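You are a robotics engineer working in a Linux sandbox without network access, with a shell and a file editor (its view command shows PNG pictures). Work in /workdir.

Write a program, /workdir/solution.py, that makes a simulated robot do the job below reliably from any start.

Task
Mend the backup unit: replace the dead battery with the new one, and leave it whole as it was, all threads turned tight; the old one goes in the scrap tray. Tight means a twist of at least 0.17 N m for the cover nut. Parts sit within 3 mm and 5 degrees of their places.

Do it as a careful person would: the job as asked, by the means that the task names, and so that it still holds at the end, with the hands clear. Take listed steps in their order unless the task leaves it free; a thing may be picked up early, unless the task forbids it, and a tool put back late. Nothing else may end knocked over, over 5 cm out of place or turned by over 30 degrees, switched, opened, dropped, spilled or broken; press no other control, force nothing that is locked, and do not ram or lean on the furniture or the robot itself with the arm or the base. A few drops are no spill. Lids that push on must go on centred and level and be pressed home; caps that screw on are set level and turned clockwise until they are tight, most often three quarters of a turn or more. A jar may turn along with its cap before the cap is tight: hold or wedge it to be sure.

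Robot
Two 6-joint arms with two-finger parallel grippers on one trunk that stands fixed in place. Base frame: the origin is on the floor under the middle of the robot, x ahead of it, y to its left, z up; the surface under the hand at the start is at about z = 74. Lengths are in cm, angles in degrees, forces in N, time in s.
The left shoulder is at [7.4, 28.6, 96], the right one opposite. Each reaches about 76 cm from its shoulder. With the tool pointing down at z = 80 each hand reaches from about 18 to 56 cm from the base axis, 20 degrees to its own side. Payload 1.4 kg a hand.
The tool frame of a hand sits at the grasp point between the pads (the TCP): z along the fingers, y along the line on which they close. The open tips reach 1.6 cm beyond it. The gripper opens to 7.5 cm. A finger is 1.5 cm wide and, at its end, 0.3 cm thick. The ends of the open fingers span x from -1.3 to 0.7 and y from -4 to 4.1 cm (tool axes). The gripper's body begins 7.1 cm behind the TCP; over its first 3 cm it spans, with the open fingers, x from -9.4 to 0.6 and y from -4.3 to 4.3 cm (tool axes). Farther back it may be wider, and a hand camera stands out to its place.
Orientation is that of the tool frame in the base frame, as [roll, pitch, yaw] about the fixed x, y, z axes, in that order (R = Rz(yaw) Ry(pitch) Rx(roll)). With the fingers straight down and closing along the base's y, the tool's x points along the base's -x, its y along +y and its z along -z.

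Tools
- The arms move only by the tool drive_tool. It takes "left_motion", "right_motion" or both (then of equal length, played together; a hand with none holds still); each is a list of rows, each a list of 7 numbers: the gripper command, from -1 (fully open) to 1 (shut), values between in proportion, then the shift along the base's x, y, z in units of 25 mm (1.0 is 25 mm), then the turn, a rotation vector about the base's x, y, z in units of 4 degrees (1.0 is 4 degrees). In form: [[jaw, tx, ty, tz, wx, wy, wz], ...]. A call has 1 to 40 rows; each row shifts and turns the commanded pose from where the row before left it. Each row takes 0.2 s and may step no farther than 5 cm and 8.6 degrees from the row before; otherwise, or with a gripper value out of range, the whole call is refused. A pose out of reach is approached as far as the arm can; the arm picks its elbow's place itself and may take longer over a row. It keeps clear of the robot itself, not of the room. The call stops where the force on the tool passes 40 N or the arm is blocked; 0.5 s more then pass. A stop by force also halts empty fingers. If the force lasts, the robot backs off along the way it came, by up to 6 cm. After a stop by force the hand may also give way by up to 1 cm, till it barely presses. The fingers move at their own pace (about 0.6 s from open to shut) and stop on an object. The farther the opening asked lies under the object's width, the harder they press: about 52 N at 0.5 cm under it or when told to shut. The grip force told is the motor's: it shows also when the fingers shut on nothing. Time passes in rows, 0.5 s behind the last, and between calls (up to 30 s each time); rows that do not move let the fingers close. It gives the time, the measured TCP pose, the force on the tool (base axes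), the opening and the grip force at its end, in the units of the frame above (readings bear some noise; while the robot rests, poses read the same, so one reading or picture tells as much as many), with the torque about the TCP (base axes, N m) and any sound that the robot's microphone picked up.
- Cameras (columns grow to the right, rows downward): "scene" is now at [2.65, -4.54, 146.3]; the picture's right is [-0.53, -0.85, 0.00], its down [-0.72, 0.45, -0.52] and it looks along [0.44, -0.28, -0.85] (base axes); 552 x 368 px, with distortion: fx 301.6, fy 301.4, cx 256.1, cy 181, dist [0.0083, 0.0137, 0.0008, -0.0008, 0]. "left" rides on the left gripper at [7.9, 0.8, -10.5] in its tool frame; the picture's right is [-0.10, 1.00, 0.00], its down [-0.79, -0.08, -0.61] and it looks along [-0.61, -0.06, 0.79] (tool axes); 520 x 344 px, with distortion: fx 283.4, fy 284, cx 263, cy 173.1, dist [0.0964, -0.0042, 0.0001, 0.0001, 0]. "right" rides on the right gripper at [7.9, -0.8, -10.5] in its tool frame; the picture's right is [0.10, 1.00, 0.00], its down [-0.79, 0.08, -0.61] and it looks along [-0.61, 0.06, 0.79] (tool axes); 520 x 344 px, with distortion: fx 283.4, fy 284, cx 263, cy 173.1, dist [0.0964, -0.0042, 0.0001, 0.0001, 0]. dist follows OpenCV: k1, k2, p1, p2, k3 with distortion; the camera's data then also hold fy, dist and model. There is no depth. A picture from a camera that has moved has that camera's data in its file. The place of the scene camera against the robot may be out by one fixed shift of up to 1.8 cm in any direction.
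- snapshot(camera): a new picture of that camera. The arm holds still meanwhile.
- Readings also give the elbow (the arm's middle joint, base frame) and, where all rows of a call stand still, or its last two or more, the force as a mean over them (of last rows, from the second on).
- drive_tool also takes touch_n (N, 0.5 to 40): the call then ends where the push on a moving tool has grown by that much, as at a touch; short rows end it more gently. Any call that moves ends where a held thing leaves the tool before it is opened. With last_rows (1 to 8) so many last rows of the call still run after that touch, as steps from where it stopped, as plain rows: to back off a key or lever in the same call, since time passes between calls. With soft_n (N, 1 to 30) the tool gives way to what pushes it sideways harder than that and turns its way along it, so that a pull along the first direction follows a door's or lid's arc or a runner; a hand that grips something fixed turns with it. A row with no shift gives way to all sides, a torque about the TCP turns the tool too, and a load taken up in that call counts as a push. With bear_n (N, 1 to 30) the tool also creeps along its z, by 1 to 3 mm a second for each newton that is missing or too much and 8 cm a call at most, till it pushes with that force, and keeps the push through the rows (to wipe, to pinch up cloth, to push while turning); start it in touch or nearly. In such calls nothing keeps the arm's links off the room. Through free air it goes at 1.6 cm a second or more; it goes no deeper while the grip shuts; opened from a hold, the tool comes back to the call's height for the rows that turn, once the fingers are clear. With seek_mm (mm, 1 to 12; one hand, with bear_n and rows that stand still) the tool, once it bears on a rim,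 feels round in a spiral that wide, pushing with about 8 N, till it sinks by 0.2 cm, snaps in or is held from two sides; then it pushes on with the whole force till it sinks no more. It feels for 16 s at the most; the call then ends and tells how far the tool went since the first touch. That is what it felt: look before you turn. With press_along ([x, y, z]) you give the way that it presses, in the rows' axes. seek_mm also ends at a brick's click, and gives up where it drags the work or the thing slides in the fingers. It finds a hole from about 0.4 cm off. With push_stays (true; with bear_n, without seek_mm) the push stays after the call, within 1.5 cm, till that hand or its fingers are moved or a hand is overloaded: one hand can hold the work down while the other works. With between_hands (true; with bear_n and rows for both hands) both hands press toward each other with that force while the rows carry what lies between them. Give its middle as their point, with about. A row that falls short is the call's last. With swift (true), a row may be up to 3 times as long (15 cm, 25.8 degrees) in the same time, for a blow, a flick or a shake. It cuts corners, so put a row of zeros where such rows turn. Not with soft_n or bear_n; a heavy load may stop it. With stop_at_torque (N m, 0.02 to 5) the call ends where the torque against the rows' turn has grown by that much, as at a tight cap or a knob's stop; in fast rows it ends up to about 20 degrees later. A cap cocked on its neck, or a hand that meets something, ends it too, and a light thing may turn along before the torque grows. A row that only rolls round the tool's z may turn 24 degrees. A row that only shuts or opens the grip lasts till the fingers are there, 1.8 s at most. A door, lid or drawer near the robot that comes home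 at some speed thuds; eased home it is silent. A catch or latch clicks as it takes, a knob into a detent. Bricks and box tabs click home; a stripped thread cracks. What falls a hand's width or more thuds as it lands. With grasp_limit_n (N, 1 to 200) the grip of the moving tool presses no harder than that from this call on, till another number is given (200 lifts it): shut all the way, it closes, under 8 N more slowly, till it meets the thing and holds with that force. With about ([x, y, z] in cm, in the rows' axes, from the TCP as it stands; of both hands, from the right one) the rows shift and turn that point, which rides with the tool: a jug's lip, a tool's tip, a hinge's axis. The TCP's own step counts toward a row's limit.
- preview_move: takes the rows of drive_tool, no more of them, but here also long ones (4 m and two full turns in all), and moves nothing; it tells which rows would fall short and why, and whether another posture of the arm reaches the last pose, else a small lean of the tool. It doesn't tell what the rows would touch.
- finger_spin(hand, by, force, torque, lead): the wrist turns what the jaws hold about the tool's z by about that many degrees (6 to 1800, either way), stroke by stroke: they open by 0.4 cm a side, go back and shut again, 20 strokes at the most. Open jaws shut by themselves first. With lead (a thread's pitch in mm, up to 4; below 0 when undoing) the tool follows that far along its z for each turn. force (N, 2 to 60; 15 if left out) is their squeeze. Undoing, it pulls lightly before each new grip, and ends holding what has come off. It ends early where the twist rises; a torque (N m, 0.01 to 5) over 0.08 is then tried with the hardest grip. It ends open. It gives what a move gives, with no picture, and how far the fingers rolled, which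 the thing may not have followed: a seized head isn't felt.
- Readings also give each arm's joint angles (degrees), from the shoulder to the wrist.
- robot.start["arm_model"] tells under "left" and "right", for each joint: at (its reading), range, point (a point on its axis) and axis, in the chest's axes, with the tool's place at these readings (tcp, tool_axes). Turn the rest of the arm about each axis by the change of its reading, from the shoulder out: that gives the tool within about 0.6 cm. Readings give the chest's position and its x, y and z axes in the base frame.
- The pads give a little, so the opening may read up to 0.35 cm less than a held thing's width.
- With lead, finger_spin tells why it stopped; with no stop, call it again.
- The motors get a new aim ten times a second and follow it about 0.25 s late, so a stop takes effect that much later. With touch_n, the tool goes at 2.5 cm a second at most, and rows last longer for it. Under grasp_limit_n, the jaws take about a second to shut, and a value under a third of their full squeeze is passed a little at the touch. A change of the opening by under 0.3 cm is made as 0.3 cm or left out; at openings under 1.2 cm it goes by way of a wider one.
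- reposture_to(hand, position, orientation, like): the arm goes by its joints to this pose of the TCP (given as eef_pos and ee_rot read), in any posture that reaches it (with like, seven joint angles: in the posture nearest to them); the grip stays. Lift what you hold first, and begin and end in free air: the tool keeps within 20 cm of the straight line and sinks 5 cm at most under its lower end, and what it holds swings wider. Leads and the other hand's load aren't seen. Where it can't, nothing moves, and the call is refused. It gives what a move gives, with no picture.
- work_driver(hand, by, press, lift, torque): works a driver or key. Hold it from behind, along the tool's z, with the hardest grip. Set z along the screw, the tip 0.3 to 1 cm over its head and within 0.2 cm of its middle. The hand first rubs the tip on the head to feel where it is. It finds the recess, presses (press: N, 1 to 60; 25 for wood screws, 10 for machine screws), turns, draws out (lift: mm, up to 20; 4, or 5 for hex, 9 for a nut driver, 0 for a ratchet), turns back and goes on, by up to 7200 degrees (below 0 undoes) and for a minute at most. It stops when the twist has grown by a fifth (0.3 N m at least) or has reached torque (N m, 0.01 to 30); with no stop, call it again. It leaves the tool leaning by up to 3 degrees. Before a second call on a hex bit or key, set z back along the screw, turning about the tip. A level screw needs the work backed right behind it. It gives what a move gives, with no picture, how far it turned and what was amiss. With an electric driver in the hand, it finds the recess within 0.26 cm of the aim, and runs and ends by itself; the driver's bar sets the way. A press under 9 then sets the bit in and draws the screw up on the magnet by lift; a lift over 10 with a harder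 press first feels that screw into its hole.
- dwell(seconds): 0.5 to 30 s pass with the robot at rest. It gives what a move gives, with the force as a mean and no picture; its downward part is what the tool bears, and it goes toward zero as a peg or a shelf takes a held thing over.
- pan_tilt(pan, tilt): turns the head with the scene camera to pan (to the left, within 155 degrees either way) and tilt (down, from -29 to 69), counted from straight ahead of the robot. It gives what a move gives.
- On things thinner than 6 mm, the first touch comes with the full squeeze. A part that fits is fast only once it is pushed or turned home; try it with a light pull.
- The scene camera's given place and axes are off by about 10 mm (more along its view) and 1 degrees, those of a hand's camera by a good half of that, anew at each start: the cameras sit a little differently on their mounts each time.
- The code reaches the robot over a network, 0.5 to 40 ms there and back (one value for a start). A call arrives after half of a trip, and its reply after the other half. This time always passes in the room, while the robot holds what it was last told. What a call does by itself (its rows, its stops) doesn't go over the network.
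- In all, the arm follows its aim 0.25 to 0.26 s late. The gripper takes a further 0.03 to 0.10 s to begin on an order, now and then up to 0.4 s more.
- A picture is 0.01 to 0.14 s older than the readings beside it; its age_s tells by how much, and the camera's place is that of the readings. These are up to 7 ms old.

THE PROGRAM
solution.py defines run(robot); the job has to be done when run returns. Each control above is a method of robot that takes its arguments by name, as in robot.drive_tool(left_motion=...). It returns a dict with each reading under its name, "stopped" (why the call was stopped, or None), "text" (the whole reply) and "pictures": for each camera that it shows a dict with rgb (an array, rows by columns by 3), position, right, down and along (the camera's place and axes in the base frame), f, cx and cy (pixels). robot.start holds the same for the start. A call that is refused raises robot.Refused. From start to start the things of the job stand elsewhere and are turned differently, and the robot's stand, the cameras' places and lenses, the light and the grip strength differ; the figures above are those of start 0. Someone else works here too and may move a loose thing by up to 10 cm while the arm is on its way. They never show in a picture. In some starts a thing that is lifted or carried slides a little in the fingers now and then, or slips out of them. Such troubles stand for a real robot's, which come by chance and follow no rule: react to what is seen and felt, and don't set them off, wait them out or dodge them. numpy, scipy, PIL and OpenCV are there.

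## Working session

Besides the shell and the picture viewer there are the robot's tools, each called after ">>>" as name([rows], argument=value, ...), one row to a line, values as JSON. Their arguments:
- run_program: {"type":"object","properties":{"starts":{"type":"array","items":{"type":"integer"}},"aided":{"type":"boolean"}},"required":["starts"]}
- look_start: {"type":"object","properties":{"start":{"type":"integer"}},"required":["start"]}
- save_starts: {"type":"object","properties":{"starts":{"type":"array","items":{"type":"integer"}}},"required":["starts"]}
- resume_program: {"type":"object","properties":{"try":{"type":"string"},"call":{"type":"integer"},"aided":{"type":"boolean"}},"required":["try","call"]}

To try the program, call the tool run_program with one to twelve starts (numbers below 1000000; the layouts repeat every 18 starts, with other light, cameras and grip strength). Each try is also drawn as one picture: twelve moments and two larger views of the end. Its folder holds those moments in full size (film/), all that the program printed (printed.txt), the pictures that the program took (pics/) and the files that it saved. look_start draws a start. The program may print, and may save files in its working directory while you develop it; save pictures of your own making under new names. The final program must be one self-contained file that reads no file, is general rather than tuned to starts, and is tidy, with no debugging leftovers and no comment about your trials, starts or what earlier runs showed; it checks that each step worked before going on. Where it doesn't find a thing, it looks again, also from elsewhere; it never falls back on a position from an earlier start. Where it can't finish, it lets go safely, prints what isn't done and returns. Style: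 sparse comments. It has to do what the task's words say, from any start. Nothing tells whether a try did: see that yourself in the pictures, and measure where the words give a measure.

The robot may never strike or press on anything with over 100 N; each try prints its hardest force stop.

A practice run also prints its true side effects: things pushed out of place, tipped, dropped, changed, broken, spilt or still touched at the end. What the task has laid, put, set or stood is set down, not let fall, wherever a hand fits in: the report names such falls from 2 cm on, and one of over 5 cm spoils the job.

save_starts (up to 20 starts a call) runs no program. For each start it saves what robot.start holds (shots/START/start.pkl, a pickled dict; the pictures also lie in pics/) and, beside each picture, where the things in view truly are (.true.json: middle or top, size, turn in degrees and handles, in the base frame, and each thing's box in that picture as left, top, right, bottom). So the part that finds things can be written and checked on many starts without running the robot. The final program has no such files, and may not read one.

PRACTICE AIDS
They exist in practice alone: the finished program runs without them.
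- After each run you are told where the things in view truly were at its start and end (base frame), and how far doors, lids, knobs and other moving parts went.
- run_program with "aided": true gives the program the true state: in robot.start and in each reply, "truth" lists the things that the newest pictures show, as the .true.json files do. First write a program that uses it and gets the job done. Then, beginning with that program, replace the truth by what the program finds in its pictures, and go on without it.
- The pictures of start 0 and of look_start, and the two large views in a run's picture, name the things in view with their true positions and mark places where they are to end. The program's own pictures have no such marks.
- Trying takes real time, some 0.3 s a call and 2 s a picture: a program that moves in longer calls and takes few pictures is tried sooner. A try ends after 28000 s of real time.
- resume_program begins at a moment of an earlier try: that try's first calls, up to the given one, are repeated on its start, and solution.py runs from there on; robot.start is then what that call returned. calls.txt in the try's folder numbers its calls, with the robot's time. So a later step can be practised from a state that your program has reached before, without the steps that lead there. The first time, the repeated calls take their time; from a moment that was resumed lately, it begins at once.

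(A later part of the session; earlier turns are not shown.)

>>> run_program(starts=[0], aided=true)

```text
start 0: the program ran to its end; ended at 14 s after 27 calls; force stops 0; side effects: none; picture: runs/003_start0/film.png
truly, at the start (base frame, cm): backup unit case middle [49.4, -6.7, 78.9], turned -157.0 degrees; new battery middle [31.5, -49.3, 76.8], turned 148.0 degrees; backup unit cover middle [49.4, -6.7, 81.5], turned -157.0 degrees; cover nut middle [54.8, -1.0, 83.6], turned -157.0 degrees; cover nut middle [41.6, -6.6, 83.6], turned -157.0 degrees; scrap tray middle [14.4, -50.8, 75.7], turned -140.0 degrees; backup unit leaflet middle [47.0, -58.8, 87.3], turned -135.0 degrees
truly, at the end (base frame, cm): backup unit case middle [49.4, -6.7, 78.9], turned -157.0 degrees; new battery middle [31.5, -49.3, 76.8], turned 148.0 degrees; backup unit cover middle [49.4, -6.7, 81.5], turned -157.0 degrees; cover nut middle [54.8, -1.0, 83.6], turned -157.0 degrees; cover nut middle [41.6, -6.6, 83.6], turned -157.0 degrees; backup unit leaflet middle [47.0, -58.8, 87.3], turned -135.0 degrees; scrap tray middle [14.4, -50.8, 75.7], turned -140.0 degrees
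7.5\nleft_grip_force: 0.1\nleft_joint angles: [43.8, 16.3, 0.0, 82.2, 80.9, 90.6, 43.5]\nleft_elbow: [12.8, 23.49, 121.29]\nright_eef_pos: [47.36, -40.34, 87.7]\nright_ee_rot: [-180.0, 21.8, 134.5]\nright_contact_force: [-4.3, -0.4, -0.6]\nright_torque: [0.01, -0.1, 0.13]\nright_width: 7.5\nright_grip_force: 0.1\nright_joint angles: [-12.5, 28.1, 0.0, 92.8, 40.5, 101.6, 31.1]\nright_elbow: [20.1, -33.09, 119.3]\nright joints allow a turn about the tool's z of: [80.0, -150.0]\nchest position: [0.0, -0.01, 96.0]\nchest axes: [[1.0, 0.0, -0.0001], [0.0, 1.0, 0.0], [0.0001, 0.0, 1.0]]\nhead pan, tilt: [-32.1, 58.5]", 'clock': 13.9, 'left_eef_pos': [26.84, 6.04, 99.58], 'left_ee_rot': [-180.0, 0.9, 179.7], 'left_contact_force': [0.5, 0.6, 0.0], 'left_torque': [-0.01, -0.01, 0.04], 'left_width': 7.5, 'left_grip_force': 0.1, 'left_joint angles': [43.8, 16.3, 0.0, 82.2, 80.9, 90.6, 43.5], 'left_elbow': [12.8, 23.49, 121.29], 'right_eef_pos': [47.36, -40.34, 87.7], 'right_ee_rot': [-180.0, 21.8, 134.5], 'right_contact_force': [-4.3, -0.4, -0.6], 'right_torque': [0.01, -0.1, 0.13], 'right_width': 7.5, 'right_grip_force': 0.1, 'right_joint angles': [-12.5, 28.1, 0.0, 92.8, 40.5, 101.6, 31.1], 'right_elbow': [20.1, -33.09, 119.3], "right joints allow a turn about the tool's z of": [80.0, -150.0], 'chest position': [0.0, -0.01, 96.0], 'chest axes': [[1.0, 0.0, -0.0001], [0.0, 1.0, 0.0], [0.0001, 0.0, 1.0]], 'head pan, tilt': [-32.1, 58.5], 'truth': [{'name': 'backup unit case', 'centre': [49.4, -6.7, 78.9], 'size': [20.0, 13.0, 9.9], 'yaw': -157.0, 'tilt': 0, 'foot_top_z': [74.0, 83.9]}, {'name': 'new battery', 'centre': [31.5, -49.3, 76.8], 'size': [9.7, 4.3, 5.6], 'yaw': 148.0, 'tilt': 0, 'foot_top_z': [74.0, 79.6]}, {'name': 'backup unit cover', 'centre': [49.4, -6.7, 81.5], 'size':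 [20.0, 13.0, 7.0], 'yaw': -157.0, 'tilt': 0, 'foot_top_z': [78.0, 85.0]}, {'name': 'cover nut', 'centre': [54.8, -1.0, 83.6], 'size': [2.4, 2.4, 1.6], 'yaw': -157.0, 'tilt': 0, 'foot_top_z': [82.8, 84.4]}, {'name': 'cover nut', 'centre': [41.6, -6.6, 83.6], 'size': [2.4, 2.4, 1.6], 'yaw': -157.0, 'tilt': 0, 'foot_top_z': [82.8, 84.4]}, {'name': 'backup unit leaflet', 'centre': [47.0, -58.8, 87.3], 'size': [42.0, 19.3, 26.5], 'yaw': -135.0, 'tilt': 0, 'foot_top_z': [74.0, 100.5]}, {'name': 'scrap tray', 'centre': [14.4, -50.8, 75.7], 'size': [15.0, 19.0, 3.5], 'yaw': -140.0, 'tilt': 0, 'foot_top_z': [74.0, 77.5]}]} []
SNAP ['stopped', 'text', 'taken', 'truth', 'pictures'] taken ['right']
```

```bash
cd /workdir; ls -R runs/003_start0; cat runs/003_start0/calls.txt | cut -c1-300; head -c 5000 runs/003_start0/printed.txt
```

```text
runs/003_start0:
calls.txt
film
film.png
pics
printed.txt
solution.py

runs/003_start0/film:
00_0s.png
01_0s.png
02_6s.png
03_6s.png
04_6s.png
05_6s.png
06_11s.png
07_11s.png
08_11s.png
09_11s.png
10_14s.png
11_14s.png

runs/003_start0/pics:
000_left.json
000_left.png
000_right.json
000_right.png
000_scene.json
000_scene.png
003_right.json
003_right.png
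006_right.json
006_right.png
010_right.json
010_right.png
013_right.json
013_right.png
016_right.json
016_right.png
019_right.json
019_right.png
023_right.json
023_right.png
026_right.json
026_right.png
029_right.json
029_right.png
1 0.0 s preview_move
2 2.4 s drive_tool
3 2.4 s snapshot
4 2.4 s preview_move
5 4.7 s drive_tool
6 4.7 s snapshot
7 4.7 s preview_move
8 5.9 s drive_tool
9 5.9 s snapshot
10 5.9 s preview_move
11 7.3 s drive_tool
12 7.3 s snapshot
13 7.3 s preview_move
14 8.5 s drive_tool
15 8.5 s snapshot
16 8.6 s preview_move
17 9.9 s drive_tool
18 9.9 s snapshot
19 9.9 s preview_move
20 11.1 s drive_tool
21 11.1 s snapshot
22 11.2 s preview_move
23 12.5 s drive_tool
24 12.5 s snapshot
25 12.6 s preview_move
26 13.9 s drive_tool
27 13.9 s snapshot
dict_keys(['stopped', 'text', 'clock', 'left_eef_pos', 'left_ee_rot', 'left_contact_force', 'left_torque', 'left_width', 'left_grip_force', 'left_joint angles', 'left_elbow', 'right_eef_pos', 'right_ee_rot', 'right_contact_force', 'right_torque', 'right_width', 'right_grip_force', 'right_joint angles', 'right_elbow', 'chest position', 'chest axes', 'head pan, tilt', 'truth', 'pictures', 'arm_model'])
[{'name': 'backup unit case', 'centre': [49.4, -6.7, 78.9], 'size': [20.0, 13.0, 9.9], 'yaw': -157.0, 'tilt': 0, 'foot_top_z': [74.0, 83.9]}, {'name': 'new battery', 'centre': [31.5, -49.3, 76.8], 'size': [9.7, 4.3, 5.6], 'yaw': 148.0, 'tilt': 0, 'foot_top_z': [74.0, 79.6]}, {'name': 'backup unit cover', 'centre': [49.4, -6.7, 81.5], 'size': [20.0, 13.0, 7.0], 'yaw': -157.0, 'tilt': 0, 'foot_top_z': [78.0, 85.0]}, {'name': 'cover nut', 'centre': [54.8, -1.0, 83.6], 'size': [2.4, 2.4, 1.6], 'yaw': -157.0, 'tilt': 0, 'foot_top_z': [82.8, 84.4]}, {'name': 'cover nut', 'centre': [41.6, -6.6, 83.6], 'size': [2.4, 2.4, 1.6],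 'yaw': -157.0, 'tilt': 0, 'foot_top_z': [82.8, 84.4]}, {'name': 'scrap tray', 'centre': [14.4, -50.8, 75.7], 'size': [15.0, 19.0, 3.5], 'yaw': -140.0, 'tilt': 0, 'foot_top_z': [74.0, 77.5]}, {'name': 'backup unit leaflet', 'centre': [47.0, -58.8, 87.3], 'size': [42.0, 19.3, 26.5], 'yaw': -135.0, 'tilt': 0, 'foot_top_z': [74.0, 100.5]}]
PV {'stopped': None, 'text': 'every row is in reach', 'every row is in reach': '', 'truth': [{'name': 'backup unit case', 'centre': [49.4, -6.7, 78.9], 'size': [20.0, 13.0, 9.9], 'yaw': -157.0, 'tilt': 0, 'foot_top_z': [74.0, 83.9]}, {'name': 'new battery', 'centre': [31.5, -49.3, 76.8], 'size': [9.7, 4.3, 5.6], 'yaw': 148.0, 'tilt': 0, 'foot_top_z': [74.0, 79.6]}, {'name': 'backup unit cover', 'centre': [49.4, -6.7, 81.5], 'size': [20.0, 13.0, 7.0], 'yaw': -157.0, 'tilt': 0, 'foot_top_z': [78.0, 85.0]}, {'name': 'cover nut', 'centre': [54.8, -1.0, 83.6], 'size': [2.4, 2.4, 1.6], 'yaw': -157.0, 'tilt': 0, 'foot_top_z': [82.8, 84.4]}, {'name': 'cover nut', 'centre': [41.6, -6.6, 83.6], 'size': [2.4, 2.4, 1.6], 'yaw': -157.0, 'tilt': 0, 'foot_top_z': [82.8, 84.4]}, {'name': 'scrap tray', 'centre': [14.4, -50.8, 75.7], 'size': [15.0, 19.0, 3.5], 'yaw': -140.0, 'tilt': 0, 'foot_top_z': [74.0, 77.5]}, {'name': 'backup unit leaflet', 'centre': [47.0, -58.8, 87.3], 'size': [42.0, 19.3, 26.5], 'yaw': -135.0, 'tilt': 0, 'foot_top_z': [74.0, 100.5]}], 'pictures': {}}
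GO right [ 30.65427551 -44.37760596  98.66670965] {'stopped': None, 'text': "clock: 2.4\nleft_eef_pos: [26.83, 6.04, 99.57]\nleft_ee_rot: [-180.0, 0.9, 179.7]\nleft_contact_force: [-0.2, 0.9, 0.3]\nleft_torque: [0.0, 0.01, -0.03]\nleft_width: 7.5\nleft_grip_force: 0.0\nleft_joint angles: [43.8, 16.3, 0.0, 82.2, 80.9, 90.6, 43.5]\nleft_elbow: [12.8, 23.49, 121.29]\nright_eef_pos: [30.65, -44.14, 98.78]\nright_ee_rot: [180.0, 21.6, 135.9]\nright_contact_force: [-0.1, 2.2, -0.3]\nright_torque: [-0.03, 0.02, 0.13]\nright_width: 7.5\nright_grip_force: 0.1\nright_joint angles: [-28.8, -7.4, 0.0, 109.8, 56.7, 95.6, 14.3]\nright_elbow: [4.8, -29.31, 122.2]\nright joints allow a turn about the tool's z of: [110.0, -140.0]\nchest position: [0.0, -0.01, 96.0]\nchest axes: [[1.0, 0.0, 0.0], [0.0, 1.0, 0.0], [0.0, 0.0, 1.0]]\nhead pan, tilt: [-32.1, 58.5]", 'clock': 2.4, 'left_eef_pos': [26.83, 6.04, 99.57], 'left_ee_rot': [-180.0, 0.9, 179.7], 'left_contact_force': [-0.2, 0.9, 0.3], 'left_torque': [0.0, 0.01, -0.03], 'left_width': 7.5, 'left_grip_force': 0.0, 'left_joint angles': [43.8, 16.3, 0.0, 82.2, 80.9, 90.6, 43.5], 'left_elbow': [12.8, 23.49, 121.29], 'right_eef_pos': [30.65, -44.14, 98.78], 'right_ee_rot': [180.0, 21.6, 135.9], 'right_contact_force': [-0.1, 2.2, -0.3], 'right_torque': [-0.03, 0.02, 0.13], 'right_width': 7.5, 'right_grip_force': 0.1, 'right_joint angles': [-28.8, -7.4, 0.0, 109.8, 56.7, 95.6, 14.3], 'right_elbow': [4.8, -29.31, 122.2], "right joints allow a turn about the tool's z of": [110.0, -140.0], 'chest position': [0.0, -0.01, 96.0], 'chest axes': [[1.0, 0.0, 0.0], [0.0, 1.0, 0.0], [0.0, 0.0, 1.0]], 'head pan, tilt': [-32.1, 58.5], 'truth': [{'name': 'backup unit case', 'centre': [49.4, -6.7, 78.9], 'size': [20.0, 13.0, 9.9], 'yaw': -157.0, 'tilt': 0, 'foot_top_z':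 [74.0, 83.9]}, {'name': 'new battery', 'centre': [31.5, -49.3, 76.8], 'size': [9.7, 4.3, 5.6], 'yaw': 148.0, 'tilt': 0, 'foot_top_z': [74.0, 79.6]}, {'name': 'backup unit cover', 'cent
```

View /workdir/runs/003_start0/film.png

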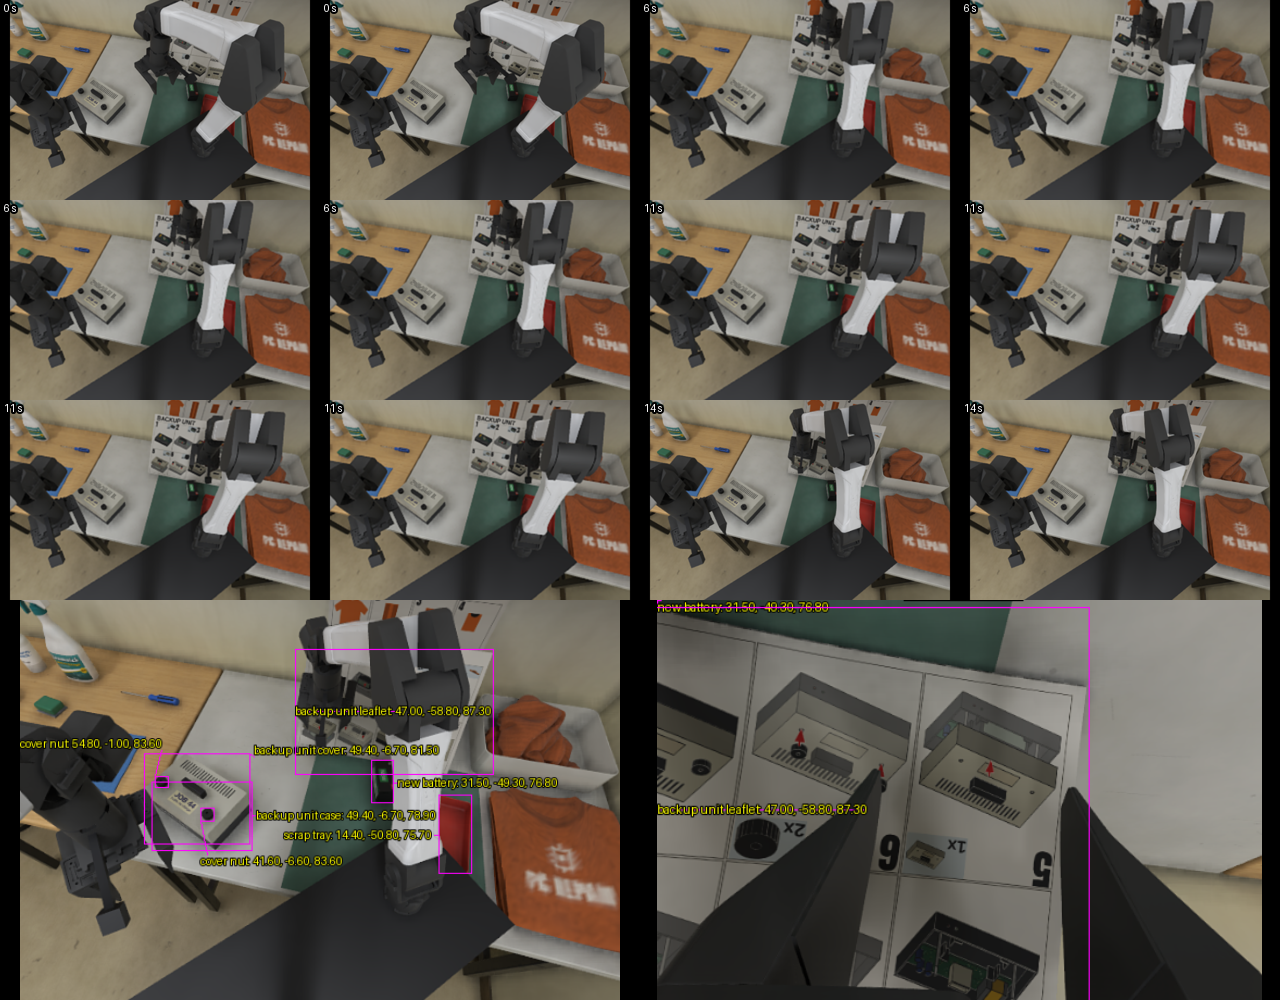

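```bash
cd /workdir; cat > tmp/mm.py <<'E'
import sys, cv2, numpy as np
# usage: mm.py out cols scale rot files...
out, cols, sc, rot = sys.argv[1], int(sys.argv[2]), float(sys.argv[3]), int(sys.argv[4])
ims=[]
for f in sys.argv[5:]:
    im=cv2.imread(f)
    if rot and 'scene' not in f: im=im[::-1,::-1]
    im=cv2.resize(im,(int(520*sc),int(344*sc)),interpolation=cv2.INTER_CUBIC if sc>1 else cv2.INTER_AREA)
    im=np.ascontiguousarray(im)
    cv2.putText(im,f.split('/')[-1][:-4],(5,16),0,0.5,(0,255,255),1)
    ims.append(im)
while len(ims)%cols: ims.append(ims[0]*0)
cv2.imwrite(out,np.vstack([np.hstack(ims[i:i+cols]) for i in range(0,len(ims),cols)]))
E
P=runs/003_start0/pics; python3 tmp/mm.py tmp/a.png 2 1.8 1 $P/006_right.png $P/010_right.png $P/013_right.png $P/016_right.png;  python3 tmp/mm.py tmp/b.png 2 1.8 1 $P/029_right.png $P/026_right.png $P/023_right.png $P/019_right.png
```

```text
(no output)
```

View /workdir/tmp/a.png

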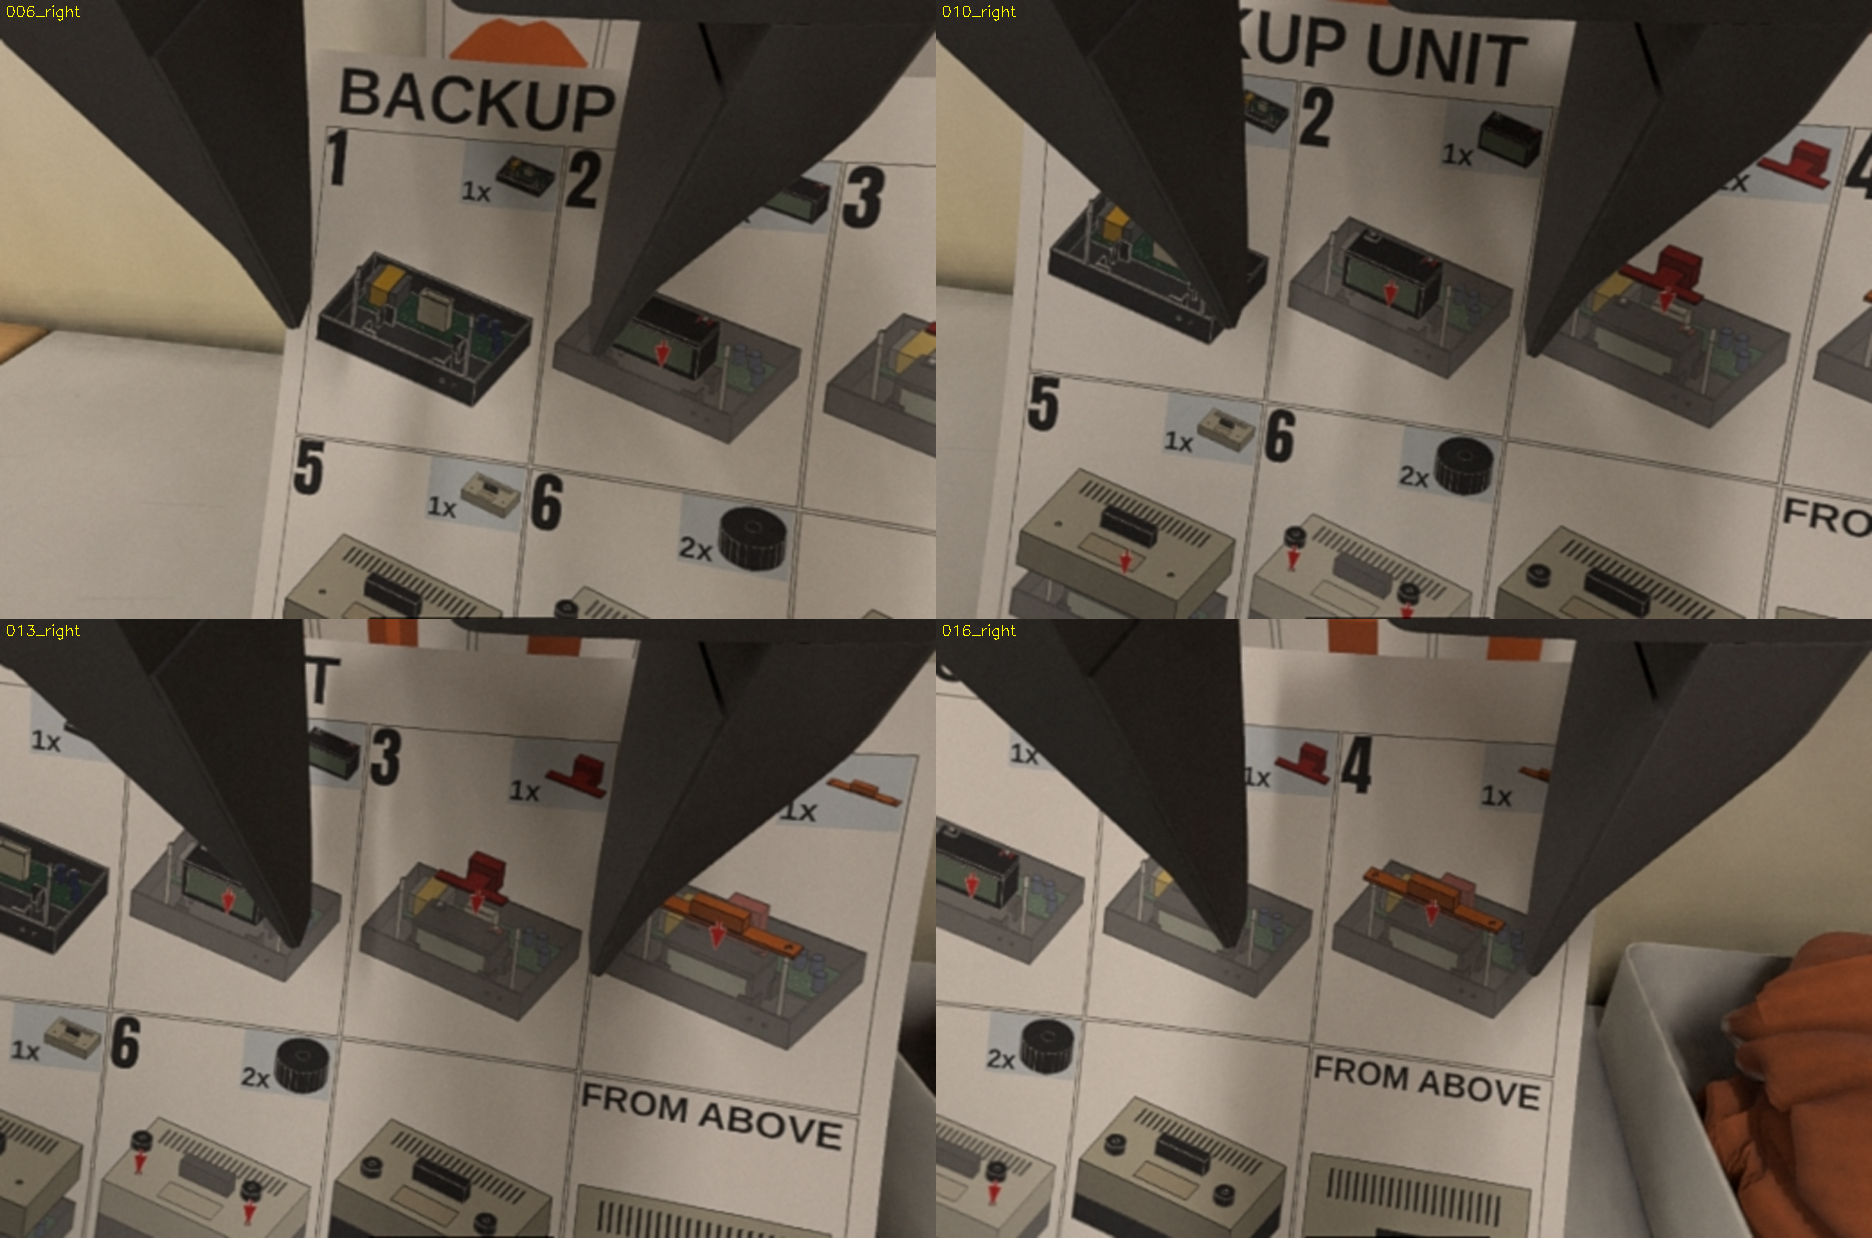

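View /workdir/tmp/b.png

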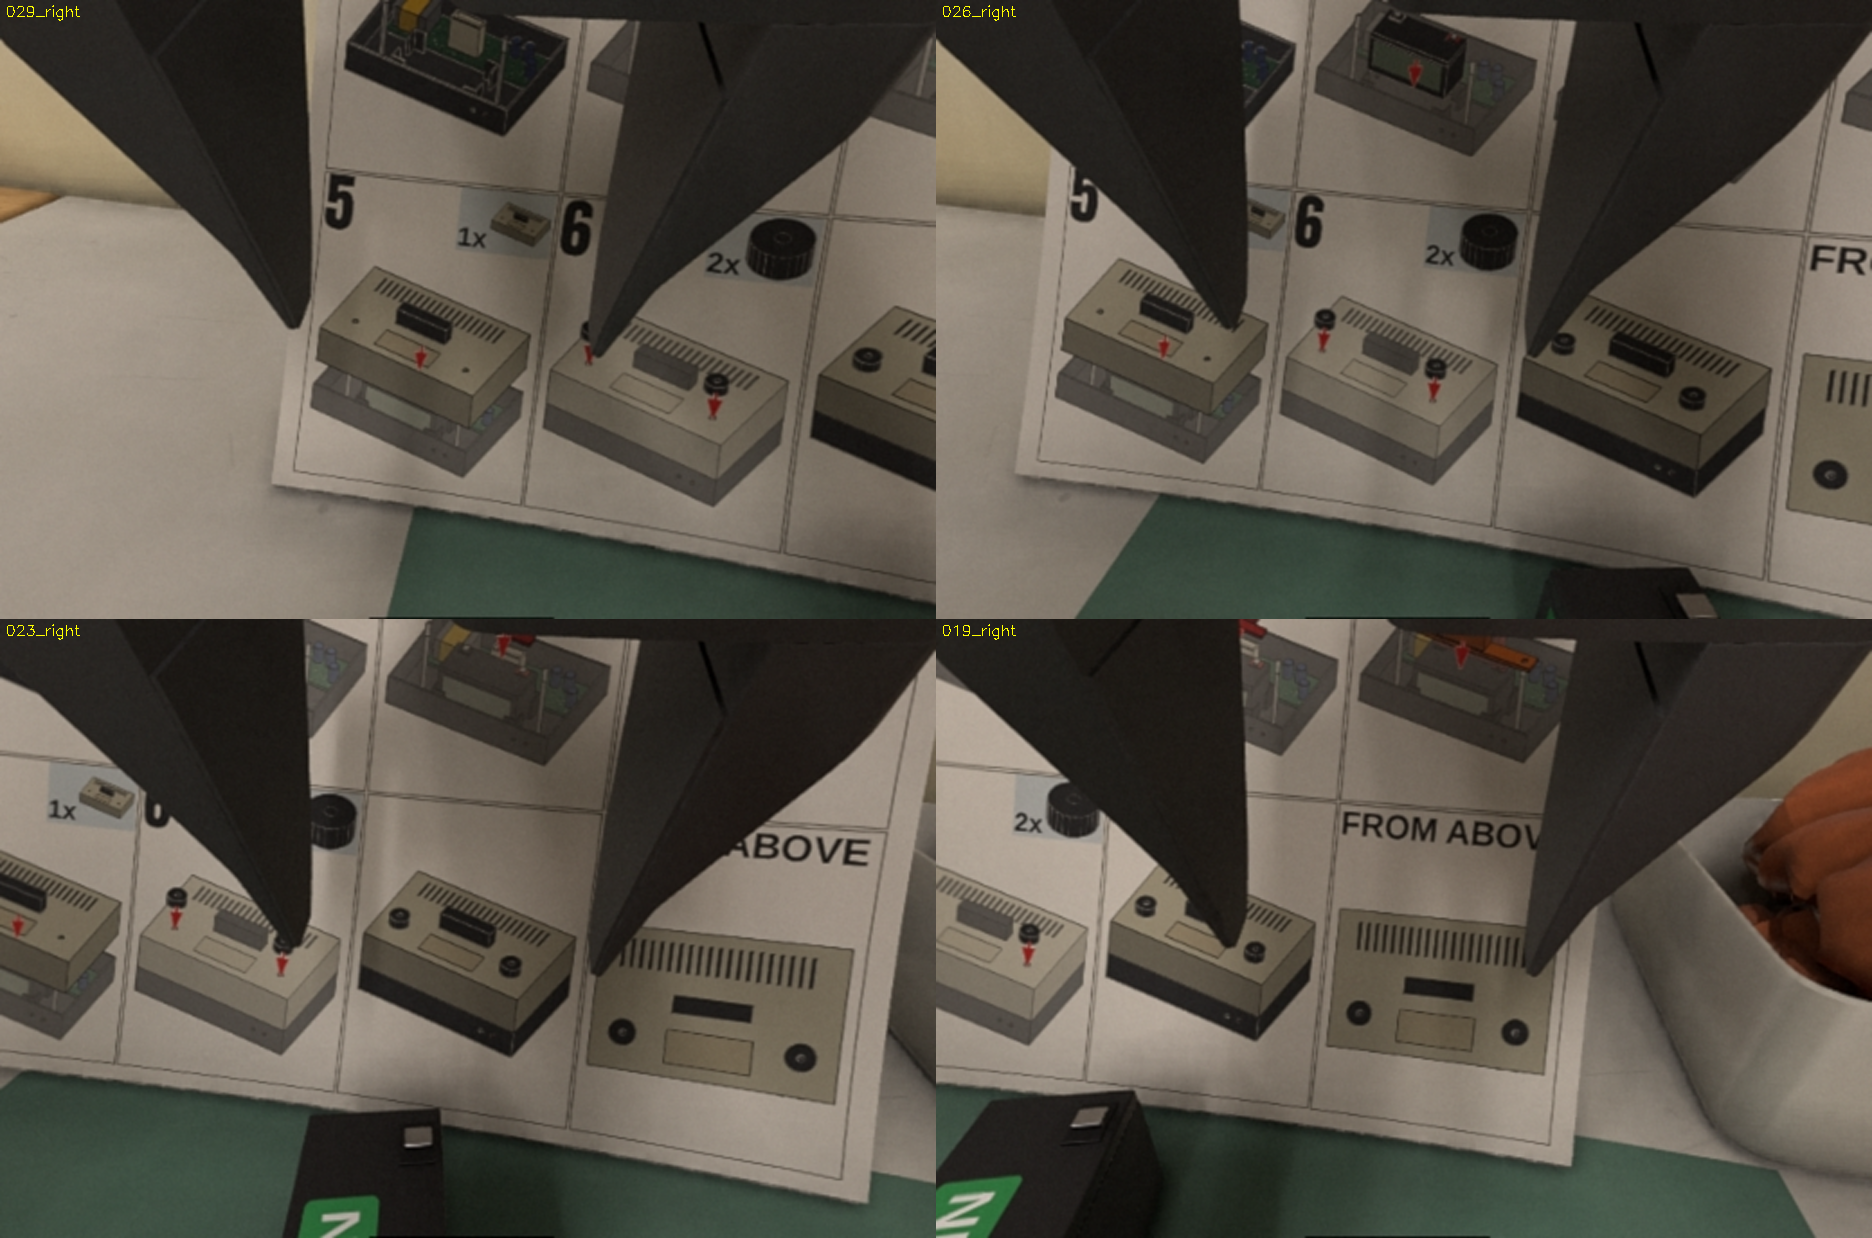

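```bash
cd /workdir; cat > tmp/k.py <<'E'
import pickle, numpy as np, re
from scipy.spatial.transform import Rotation as Ro
np.set_printoptions(precision=3, suppress=True, linewidth=160)
def model_at(m, q):
    T=np.eye(4); pts=[];axs=[]
    for i in range(7):
        a=np.array(m['axis'][i]); p=np.array(m['point'][i])
        pts.append(T[:3,:3]@p+T[:3,3]); axs.append(T[:3,:3]@a)
        if np.linalg.norm(a)<.5: continue
        R=Ro.from_rotvec(a/np.linalg.norm(a)*np.radians(q[i]-m['at'][i])).as_matrix()
        E=np.eye(4);E[:3,:3]=R;E[:3,3]=p-R@p
        T=T@E
    return np.array(pts),np.array(axs),T[:3,:3]@np.array(m['tcp'])+T[:3,3], T[:3,:3]@np.array(m['tool_axes']).T
for s in [0,1,5]:
    d=pickle.load(open(f'shots/{s}/start.pkl','rb'))
    for h in ['left','right']:
        p,a,t,R=model_at(d['arm_model'][h],[0,0,0,90,90,90,0])
        print(s,h); print(np.hstack([p,a])); print(t); print(R)
d=pickle.load(open(f'shots/0/start.pkl','rb'))
for l in open('runs/003_start0/printed.txt'):
    if l.startswith('GO'):
        tg=re.search(r'\[(.*?)\]',l).group(1)
        g=lambda k: eval(re.search(r"'%s': (\[.*?\])"%k,l).group(1))
        p,a,t,R=model_at(d['arm_model']['right'],g('right_joint angles'))
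        print(tg,g('right_eef_pos'),t+[0,0,96],g('right_ee_rot'),Ro.from_matrix(R).as_euler('xyz',degrees=True), g('right_contact_force'))
E
python3 tmp/k.py
```

```text
0 left
[[ 6.    30.    -4.09   0.     0.    -1.   ]
 [ 8.001 29.994  0.    -0.     1.     0.   ]
 [ 8.001 29.994  0.     0.     0.     0.   ]
 [ 7.999 29.999 26.402 -0.     1.     0.   ]
 [32.497 30.002 32.401 -0.     1.    -0.   ]
 [36.449 30.004 24.998  1.     0.    -0.   ]
 [32.5   30.    21.47   0.     0.     1.   ]]
[28.097 29.998  8.364]
[[-1.  0. -0.]
 [ 0.  1. -0.]
 [ 0. -0. -1.]]
0 right
[[  6.    -30.     -4.09    0.      0.      1.   ]
 [  7.998 -29.994   0.      0.      1.      0.   ]
 [  7.998 -29.994   0.      0.      0.      0.   ]
 [  8.004 -30.003  26.397   0.      1.     -0.   ]
 [ 32.502 -29.993  32.403   0.      1.      0.   ]
 [ 36.454 -29.996  24.998  -1.      0.      0.   ]
 [ 32.501 -29.996  21.472  -0.      0.     -1.   ]]
[ 28.103 -30.003   8.367]
[[-1.  0. -0.]
 [ 0.  1.  0.]
 [ 0.  0. -1.]]
1 left
[[ 6.    30.    -4.09   0.     0.    -1.   ]
 [ 8.005 29.997  0.    -0.     1.     0.   ]
 [ 8.005 29.997  0.     0.     0.     0.   ]
 [ 7.999 29.996 26.4   -0.     1.     0.   ]
 [32.5   30.001 32.404 -0.     1.     0.   ]
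 [36.446 30.002 25.     1.     0.    -0.   ]
 [32.5   29.996 21.474  0.    -0.     1.   ]]
[28.098 29.997  8.37 ]
[[-1. -0. -0.]
 [-0.  1.  0.]
 [ 0.  0. -1.]]
1 right
[[  6.    -30.     -4.09    0.      0.      1.   ]
 [  8.    -29.999   0.      0.      1.      0.   ]
 [  8.    -29.999   0.      0.      0.      0.   ]
 [  8.002 -29.993  26.399   0.      1.     -0.   ]
 [ 32.499 -29.997  32.404   0.      1.     -0.   ]
 [ 36.451 -30.005  24.995  -1.      0.     -0.   ]
 [ 32.499 -30.005  21.473   0.     -0.     -1.   ]]
[ 28.097 -30.003   8.365]
[[-1.  0.  0.]
 [ 0.  1. -0.]
 [-0. -0. -1.]]
5 left
[[ 6.    30.    -4.09   0.     0.    -1.   ]
 [ 8.004 29.996  0.     0.     1.     0.   ]
 [ 8.004 29.996  0.     0.     0.     0.   ]
 [ 8.    29.995 26.399  0.     1.    -0.   ]
 [32.497 30.002 32.4    0.     1.     0.   ]
 [36.451 29.999 24.994  1.    -0.    -0.   ]
 [32.498 30.001 21.469 -0.     0.     1.   ]]
[28.096 30.001  8.362]
[[-1.  0.  0.]
 [ 0.  1. -0.]
 [-0. -0. -1.]]
5 right
[[  6.    -30.     -4.09    0.      0.      1.   ]
 [  7.999 -30.003   0.     -0.      1.      0.   ]
 [  7.999 -30.003   0.      0.      0.      0.   ]
 [  7.999 -30.001  26.401  -0.      1.     -0.   ]
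 [ 32.501 -29.997  32.402  -0.      1.     -0.   ]
 [ 36.45  -29.999  25.006  -1.     -0.      0.   ]
 [ 32.498 -29.997  21.471   0.     -0.     -1.   ]]
[ 28.101 -29.997   8.375]
[[-1. -0.  0.]
 [-0.  1. -0.]
 [ 0. -0. -1.]]
 30.65427551 -44.37760596  98.66670965 [30.65, -44.14, 98.78] [ 30.642 -44.169  98.783] [180.0, 21.6, 135.9] [-179.991   21.603  135.865] [-0.1, 2.2, -0.3]
 51.58377155 -44.3231626   96.95119652 [51.52, -44.54, 97.23] [ 51.514 -44.577  97.249] [179.3, 23.2, 134.2] [179.279  23.182 134.117] [-12.8, 2.4, -4.8]
 45.22077155 -50.6861626   96.95119652 [45.28, -50.55, 96.14] [ 45.255 -50.553  96.098] [-178.8, 20.5, 134.8] [-178.808   20.469  134.732] [10.7, -4.5, 3.1]
 38.15077155 -57.7561626   96.95119652 [38.08, -57.76, 96.78] [ 38.098 -57.753  96.758] [-179.9, 21.4, 134.9] [-179.907   21.364  134.994] [2.8, -1.0, 0.8]
 31.78777155 -64.1191626   96.95119652 [31.71, -63.88, 96.88] [ 31.754 -63.869  96.863] [179.7, 22.1, 135.2] [179.679  22.064 135.208] [-1.3, 3.0, -2.8]
 27.63650755 -60.05275141  87.66516175 [27.92, -60.17, 87.95] [ 27.909 -60.167  87.957] [179.7, 22.3, 134.9] [179.725  22.325 134.901] [4.6, -5.0, 1.6]
 33.99950755 -53.68975141  87.66516175 [33.78, -53.78, 87.77] [ 33.816 -53.791  87.81 ] [179.8, 22.2, 135.5] [179.734  22.334 135.488] [1.6, -1.3, -0.1]
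 41.06950755 -46.61975141  87.66516175 [41.11, -46.79, 88.12] [ 41.122 -46.782  88.108] [179.7, 23.4, 135.1] [179.733  23.462 135.109] [-6.9, 1.7, -1.1]
 47.43250755 -40.25675141  87.66516175 [47.36, -40.34, 87.7] [ 47.417 -40.331  87.763] [-180.0, 21.8, 134.5] [179.899  21.809 134.472] [-4.3, -0.4, -0.6]
```

```bash
cd /workdir; mkdir -p dev; cat > dev/base.py <<'E'
import numpy as np, pickle, os, time
from scipy.spatial.transform import Rotation as Ro
np.set_printoptions(precision=2, suppress=True, linewidth=170)
FLIP = np.diag([-1., 1, -1])
def rot(v): return Ro.from_rotvec(v, degrees=True).as_matrix()
def rvec(R): return Ro.from_matrix(R).as_rotvec(degrees=True)
def Rx(a): return rot([a,0,0])
def Ry(a): return rot([0,a,0])
def Rz(a): return rot([0,0,a])
def R_of(rpy): return Ro.from_euler('xyz', rpy, degrees=True).as_matrix()
def down(yaw, pitch=0): return Rz(yaw) @ Ry(-pitch) @ FLIP
def pose(R=np.eye(3), p=(0,0,0)):
    T=np.eye(4); T[:3,:3]=R; T[:3,3]=p; return T
def inv(T): return pose(T[:3,:3].T, -T[:3,:3].T@T[:3,3])
def app(T,P): return np.asarray(P,float)@T[:3,:3].T+T[:3,3]
SG={'left':1,'right':-1}
LIM=np.array([[-148,173],[-88,118],[2,175],[-88,88],[2,178],[-118,118]],float)
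def fk(h,q):
    s=SG[h]; A=Rz(-s*q[0]); p=np.array([6,30*s,96.])+A@[2,0,0]
    A=A@Ry(q[1]); p=p+A@[0,0,26.4]
    A=A@Ry(q[2]-90); p=p+A@[24.5,0,6]
    A=A@Ry(q[3]-90); p=p+A@[0,0,-7.4]
    A=A@Rx(s*(q[4]-90))@Rz(s*q[5])@FLIP
    return pose(A,p+A@[4.4,0,16.63])
def ik(h,T):
    s=SG[h]; R=T[:3,:3]; W=T[:3,3]-R@[4.4,0,16.63]-[6,30*s,96]
    psi=np.degrees(np.arctan2(W[1],W[0]))
    ph,a,b=Ro.from_matrix(Rz(-psi)@R@FLIP).as_euler('YXZ',degrees=True)
    r=np.hypot(W[0],W[1])-2+7.4*np.sin(np.radians(ph)); z=W[2]+7.4*np.cos(np.radians(ph))
    L1,L2=26.4,np.hypot(24.5,6); d=np.hypot(r,z)
    c=(d*d-L1*L1-L2*L2)/(2*L1*L2)
    if abs(c)>1: return None
    e=np.arccos(c); q2=np.degrees(np.arctan2(r,z)-np.arctan2(L2*np.sin(e),L1+L2*np.cos(e)))
    q3=np.degrees(e+np.arctan2(6,24.5))
    return np.array([-s*psi,q2,q3,ph+180-q2-q3,90+s*a,s*b])
def ok(h,T,m=3):
    q=ik(h,T)
    return q is not None and (q>LIM[:,0]+m).all() and (q<LIM[:,1]-m).all() and q[2]>13.8+15
def campose(p): return pose(np.array([p['right'],p['down'],p['along']]).T, p['position'])
class Dev:
    def __init__(s, robot, verbose=True):
        s.robot=robot; s.r=dict(robot.start); s.log=[]; s.v=verbose; s.truth=robot.start.get('truth'); s.jaw={}
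        for h in SG: s.jaw[h]=1. if s.r.get(h+'_grip_force',0)>5 else 1-2*s.r.get(h+'_width',7.5)/7.5
    def T(s,h): return pose(R_of(s.r[h+'_ee_rot']), s.r[h+'_eef_pos'])
    def q(s,h): return np.delete(s.r[h+'_joint angles'],2)
    def call(s,name,h=None,**k):
        r=getattr(s.robot,name)(**k)
        s.r.update(r); s.truth=r.get('truth',s.truth)
        if s.v and h:
            known=('clock','left','right','chest','head')
            extra=[l for l in r['text'].split('\n') if not l.startswith(known)]
            print(name, {a:b for a,b in k.items() if 'motion' not in a}, 't',r.get('clock'), r.get(h+'_eef_pos'), r.get(h+'_ee_rot'),'F',r.get(h+'_contact_force'),'M',r.get(h+'_torque'),'w',r.get(h+'_width'),r.get(h+'_grip_force'), extra)
        return r
    def rel(s,h,d=(0,0,0),w=(0,0,0),jaw=None,n=None,still=0,step=3,astep=6,**k):
        if jaw is not None: s.jaw[h]=jaw
        d=np.array(d,float); w=np.array(w,float)
        n=n or int(max(np.linalg.norm(d)/step,np.linalg.norm(w)/astep))+1
        rows=[[float(x) for x in [s.jaw[h],*(d/n/2.5),*(w/n/4)]]]*n+[[float(s.jaw[h]),0,0,0,0,0,0]]*still
        return s.call('drive_tool',h,**{h+'_motion':rows},**k)
    def go(s,h,T,**k):
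        C=s.T(h)
        if not ok(h,T,0): print('NOT OK', T[:3,3], ik(h,T))
        return s.rel(h,T[:3,3]-C[:3,3],rvec(T[:3,:3]@C[:3,:3].T),**k)
    def snap(s,c,tag=''):
        r=s.call('snapshot',camera=c); p=r['pictures'][c]
        e=dict(tag=tag,cam=c,pic=p,truth=s.truth,r={k:v for k,v in s.r.items() if k not in('pictures','truth','text','arm_model')})
        pickle.dump(e,open('snap%03d.pkl'%len(s.log),'wb')); s.log.append(1)
        return p
    def thing(s,name): return [t for t in s.truth if t['name']==name]
E
cat > solution.py <<'E'
import sys; sys.path.insert(0,'/workdir/dev')
from base import *
def run(robot):
    D=Dev(robot); h='left'
    c=D.thing('backup unit cover')[0]; ctr=np.array([*c['centre'][:2],82.8])
    n=0
    for yaw,pitch,dist in [(0,0,26),(0,0,22),(0,-20,22),(0,-35,22),(0,20,24),(40,0,22),(80,0,22),(105,0,22),(90,-25,22),(-40,0,22),(-80,0,22),(-100,0,22),(-90,-25,22),(-90,25,26),(0,35,26)]:
        R=down(yaw,pitch)
        tgt=ctr+Rz(yaw)@[3,0,0]
        cam=tgt-R@np.array([-.61,-.06,.79])*dist
        T=pose(R,cam-R@[7.9,.8,-10.5])
        if not ok(h,T) or T[2,3]<88: print('skip',yaw,pitch,T[:3,3],ik(h,T)); continue
        D.go(h,T,still=2); print('   tgt',T[:3,3],'ik',ik(h,D.T(h)),D.q(h))
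        D.snap(h,f'{yaw},{pitch}')
E
```

```text
(no output)
```

>>> run_program(starts=[4], aided=true)

```text
start 4: the program ran to its end; ended at 26 s after 22 calls; force stops 0; side effects: none; picture: runs/004_start4/film.png
truly, at the start (base frame, cm): backup unit case middle [41.5, 34.4, 78.9], turned -62.0 degrees; new battery middle [56.4, 0.7, 76.8], turned -168.0 degrees; backup unit cover middle [41.5, 34.4, 81.5], turned -62.0 degrees; cover nut middle [35.4, 39.4, 83.6], turned -62.0 degrees; cover nut middle [42.0, 26.6, 83.6], turned -62.0 degrees; scrap tray top [40.5, -16.5, 74.4], turned -88.0 degrees; scrap tray middle [40.5, -16.5, 75.7], turned -88.0 degrees; folded orange t-shirt middle [50.7, -47.7, 76.9], turned -89.0 degrees; folded orange t-shirt middle [52.5, -48.4, 74.9], turned -91.0 degrees
truly, at the end (base frame, cm): backup unit case middle [41.5, 34.4, 78.9], turned -62.0 degrees; new battery middle [56.4, 0.7, 76.8], turned -168.0 degrees; backup unit cover middle [41.5, 34.4, 81.5], turned -62.0 degrees; cover nut middle [35.4, 39.4, 83.6], turned -62.0 degrees; cover nut middle [42.0, 26.6, 83.6], turned -62.0 degrees; scrap tray top [40.5, -16.5, 74.4], turned -88.0 degrees; scrap tray middle [40.5, -16.5, 75.7], turned -88.0 degrees; folded orange t-shirt middle [50.7, -47.7, 76.9], turned -89.0 degrees; folded orange t-shirt middle [52.5, -48.4, 74.9], turned -91.0 degrees
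 [-4.9, -0.8, -0.2] M [0.04, 0.05, -0.01] w 7.49 0.0 []
   tgt [38.98 34.92 89.68] ik [-7.68 25.4  92.41 62.4  89.93 -7.58] [-7.7 25.4 92.4 62.4 89.9 -7.6]
skip 0 -20 [41.67 34.92 91.15] [-6.17 52.88 50.2  96.81 92.11 -5.8 ]
skip 0 -35 [43.92 34.92 91.6 ] None
drive_tool {} t 5.1 [35.71, 34.91, 88.19] [-179.9, 19.5, -179.7] F [4.1, -0.6, 0.3] M [0.02, 0.09, 0.07] w 7.49 0.1 []
   tgt [35.27 35.04 88.44] ik [ -9.88   2.52 124.73  33.52  86.72  -9.04] [ -9.9   2.5 124.8  33.5  86.7  -9. ]
drive_tool {} t 7.7 [39.22, 33.09, 89.94] [-179.2, 1.2, -140.3] F [-4.0, 0.1, -0.9] M [-0.05, -0.08, -0.02] w 7.49 0.0 []
   tgt [39.24 33.18 89.68] ik [-9.19 22.4  95.94 60.21 89.92 30.5 ] [-9.2 22.4 96.  60.2 89.9 30.5]
drive_tool {} t 10.1 [40.71, 32.01, 89.42] [179.6, -0.3, -100.4] F [1.5, 0.2, -0.2] M [0.04, -0.02, -0.05] w 7.49 0.2 []
   tgt [40.55 32.01 89.68] ik [-10.19  22.33  97.52  60.62  89.86  69.41] [-10.2  22.3  97.5  60.7  89.9  69.4]
drive_tool {} t 12.1 [41.68, 31.89, 89.46] [179.5, 0.0, -74.7] F [4.1, 0.6, 0.0] M [0.0, 0.01, -0.03] w 7.49 0.1 []
   tgt [41.65 31.83 89.68] ik [-10.1   20.21 100.34  59.95  89.95  95.2 ] [-10.1  20.2 100.3  60.   89.9  95.2]
drive_tool {} t 14.1 [40.76, 35.23, 91.65] [-179.3, -24.2, -89.6] F [-3.7, -1.6, -0.2] M [0.05, 0.02, 0.02] w 7.49 0.1 []
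   tgt [40.98 35.3  91.37] ik [-24.97  29.47  89.65  70.79  67.8   63.63] [-25.   29.5  89.6  70.8  67.8  63.6]
drive_tool {} t 19.4 [39.87, 36.34, 89.33] [-179.4, -1.0, 140.2] F [-1.9, 0.7, -0.6] M [-0.04, 0.07, 0.03] w 7.49 0.1 []
   tgt [39.9  36.42 89.68] ik [ -5.28  25.85  92.79  62.49  90.28 -45.07] [ -5.3  25.9  92.8  62.5  90.3 -45.1]
drive_tool {} t 21.8 [41.49, 37.19, 89.66] [179.8, -0.1, 100.1] F [2.0, -0.4, -0.5] M [0.03, 0.0, 0.07] w 7.49 0.0 []
   tgt [41.57 36.97 89.68] ik [ -4.45  22.24  97.05  60.52  90.12 -84.35] [ -4.4  22.3  97.1  60.6  90.1 -84.3]
drive_tool {} t 23.6 [42.65, 36.81, 89.77] [179.8, 0.2, 80.0] F [3.8, 0.0, -0.3] M [0.02, 0.06, 0.01] w 7.49 0.2 []
   tgt [42.45 36.79 89.68] ik [  -4.06   21.35   97.98   60.52   89.76 -104.06] [  -4.    21.4   98.    60.5   89.8 -104. ]
drive_tool {} t 25.6 [41.86, 33.37, 91.7] [179.3, -24.1, 89.6] F [-3.5, 2.3, -0.2] M [-0.07, -0.01, 0.01] w 7.49 0.1 []
   tgt [42.02 33.5  91.37] ik [ 11.8   24.28  97.03  63.   113.74 -77.84] [ 11.8  24.3  97.   63.  113.8 -77.8]
skip -90 25 [42.26 42.86 88.54] [ -23.67   32.86   83.35   74.4    67.23 -115.82]
skip 0 35 [32.22 35.16 86.46] [-14.27 -15.38 149.44  11.78  81.87 -11.77]
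```

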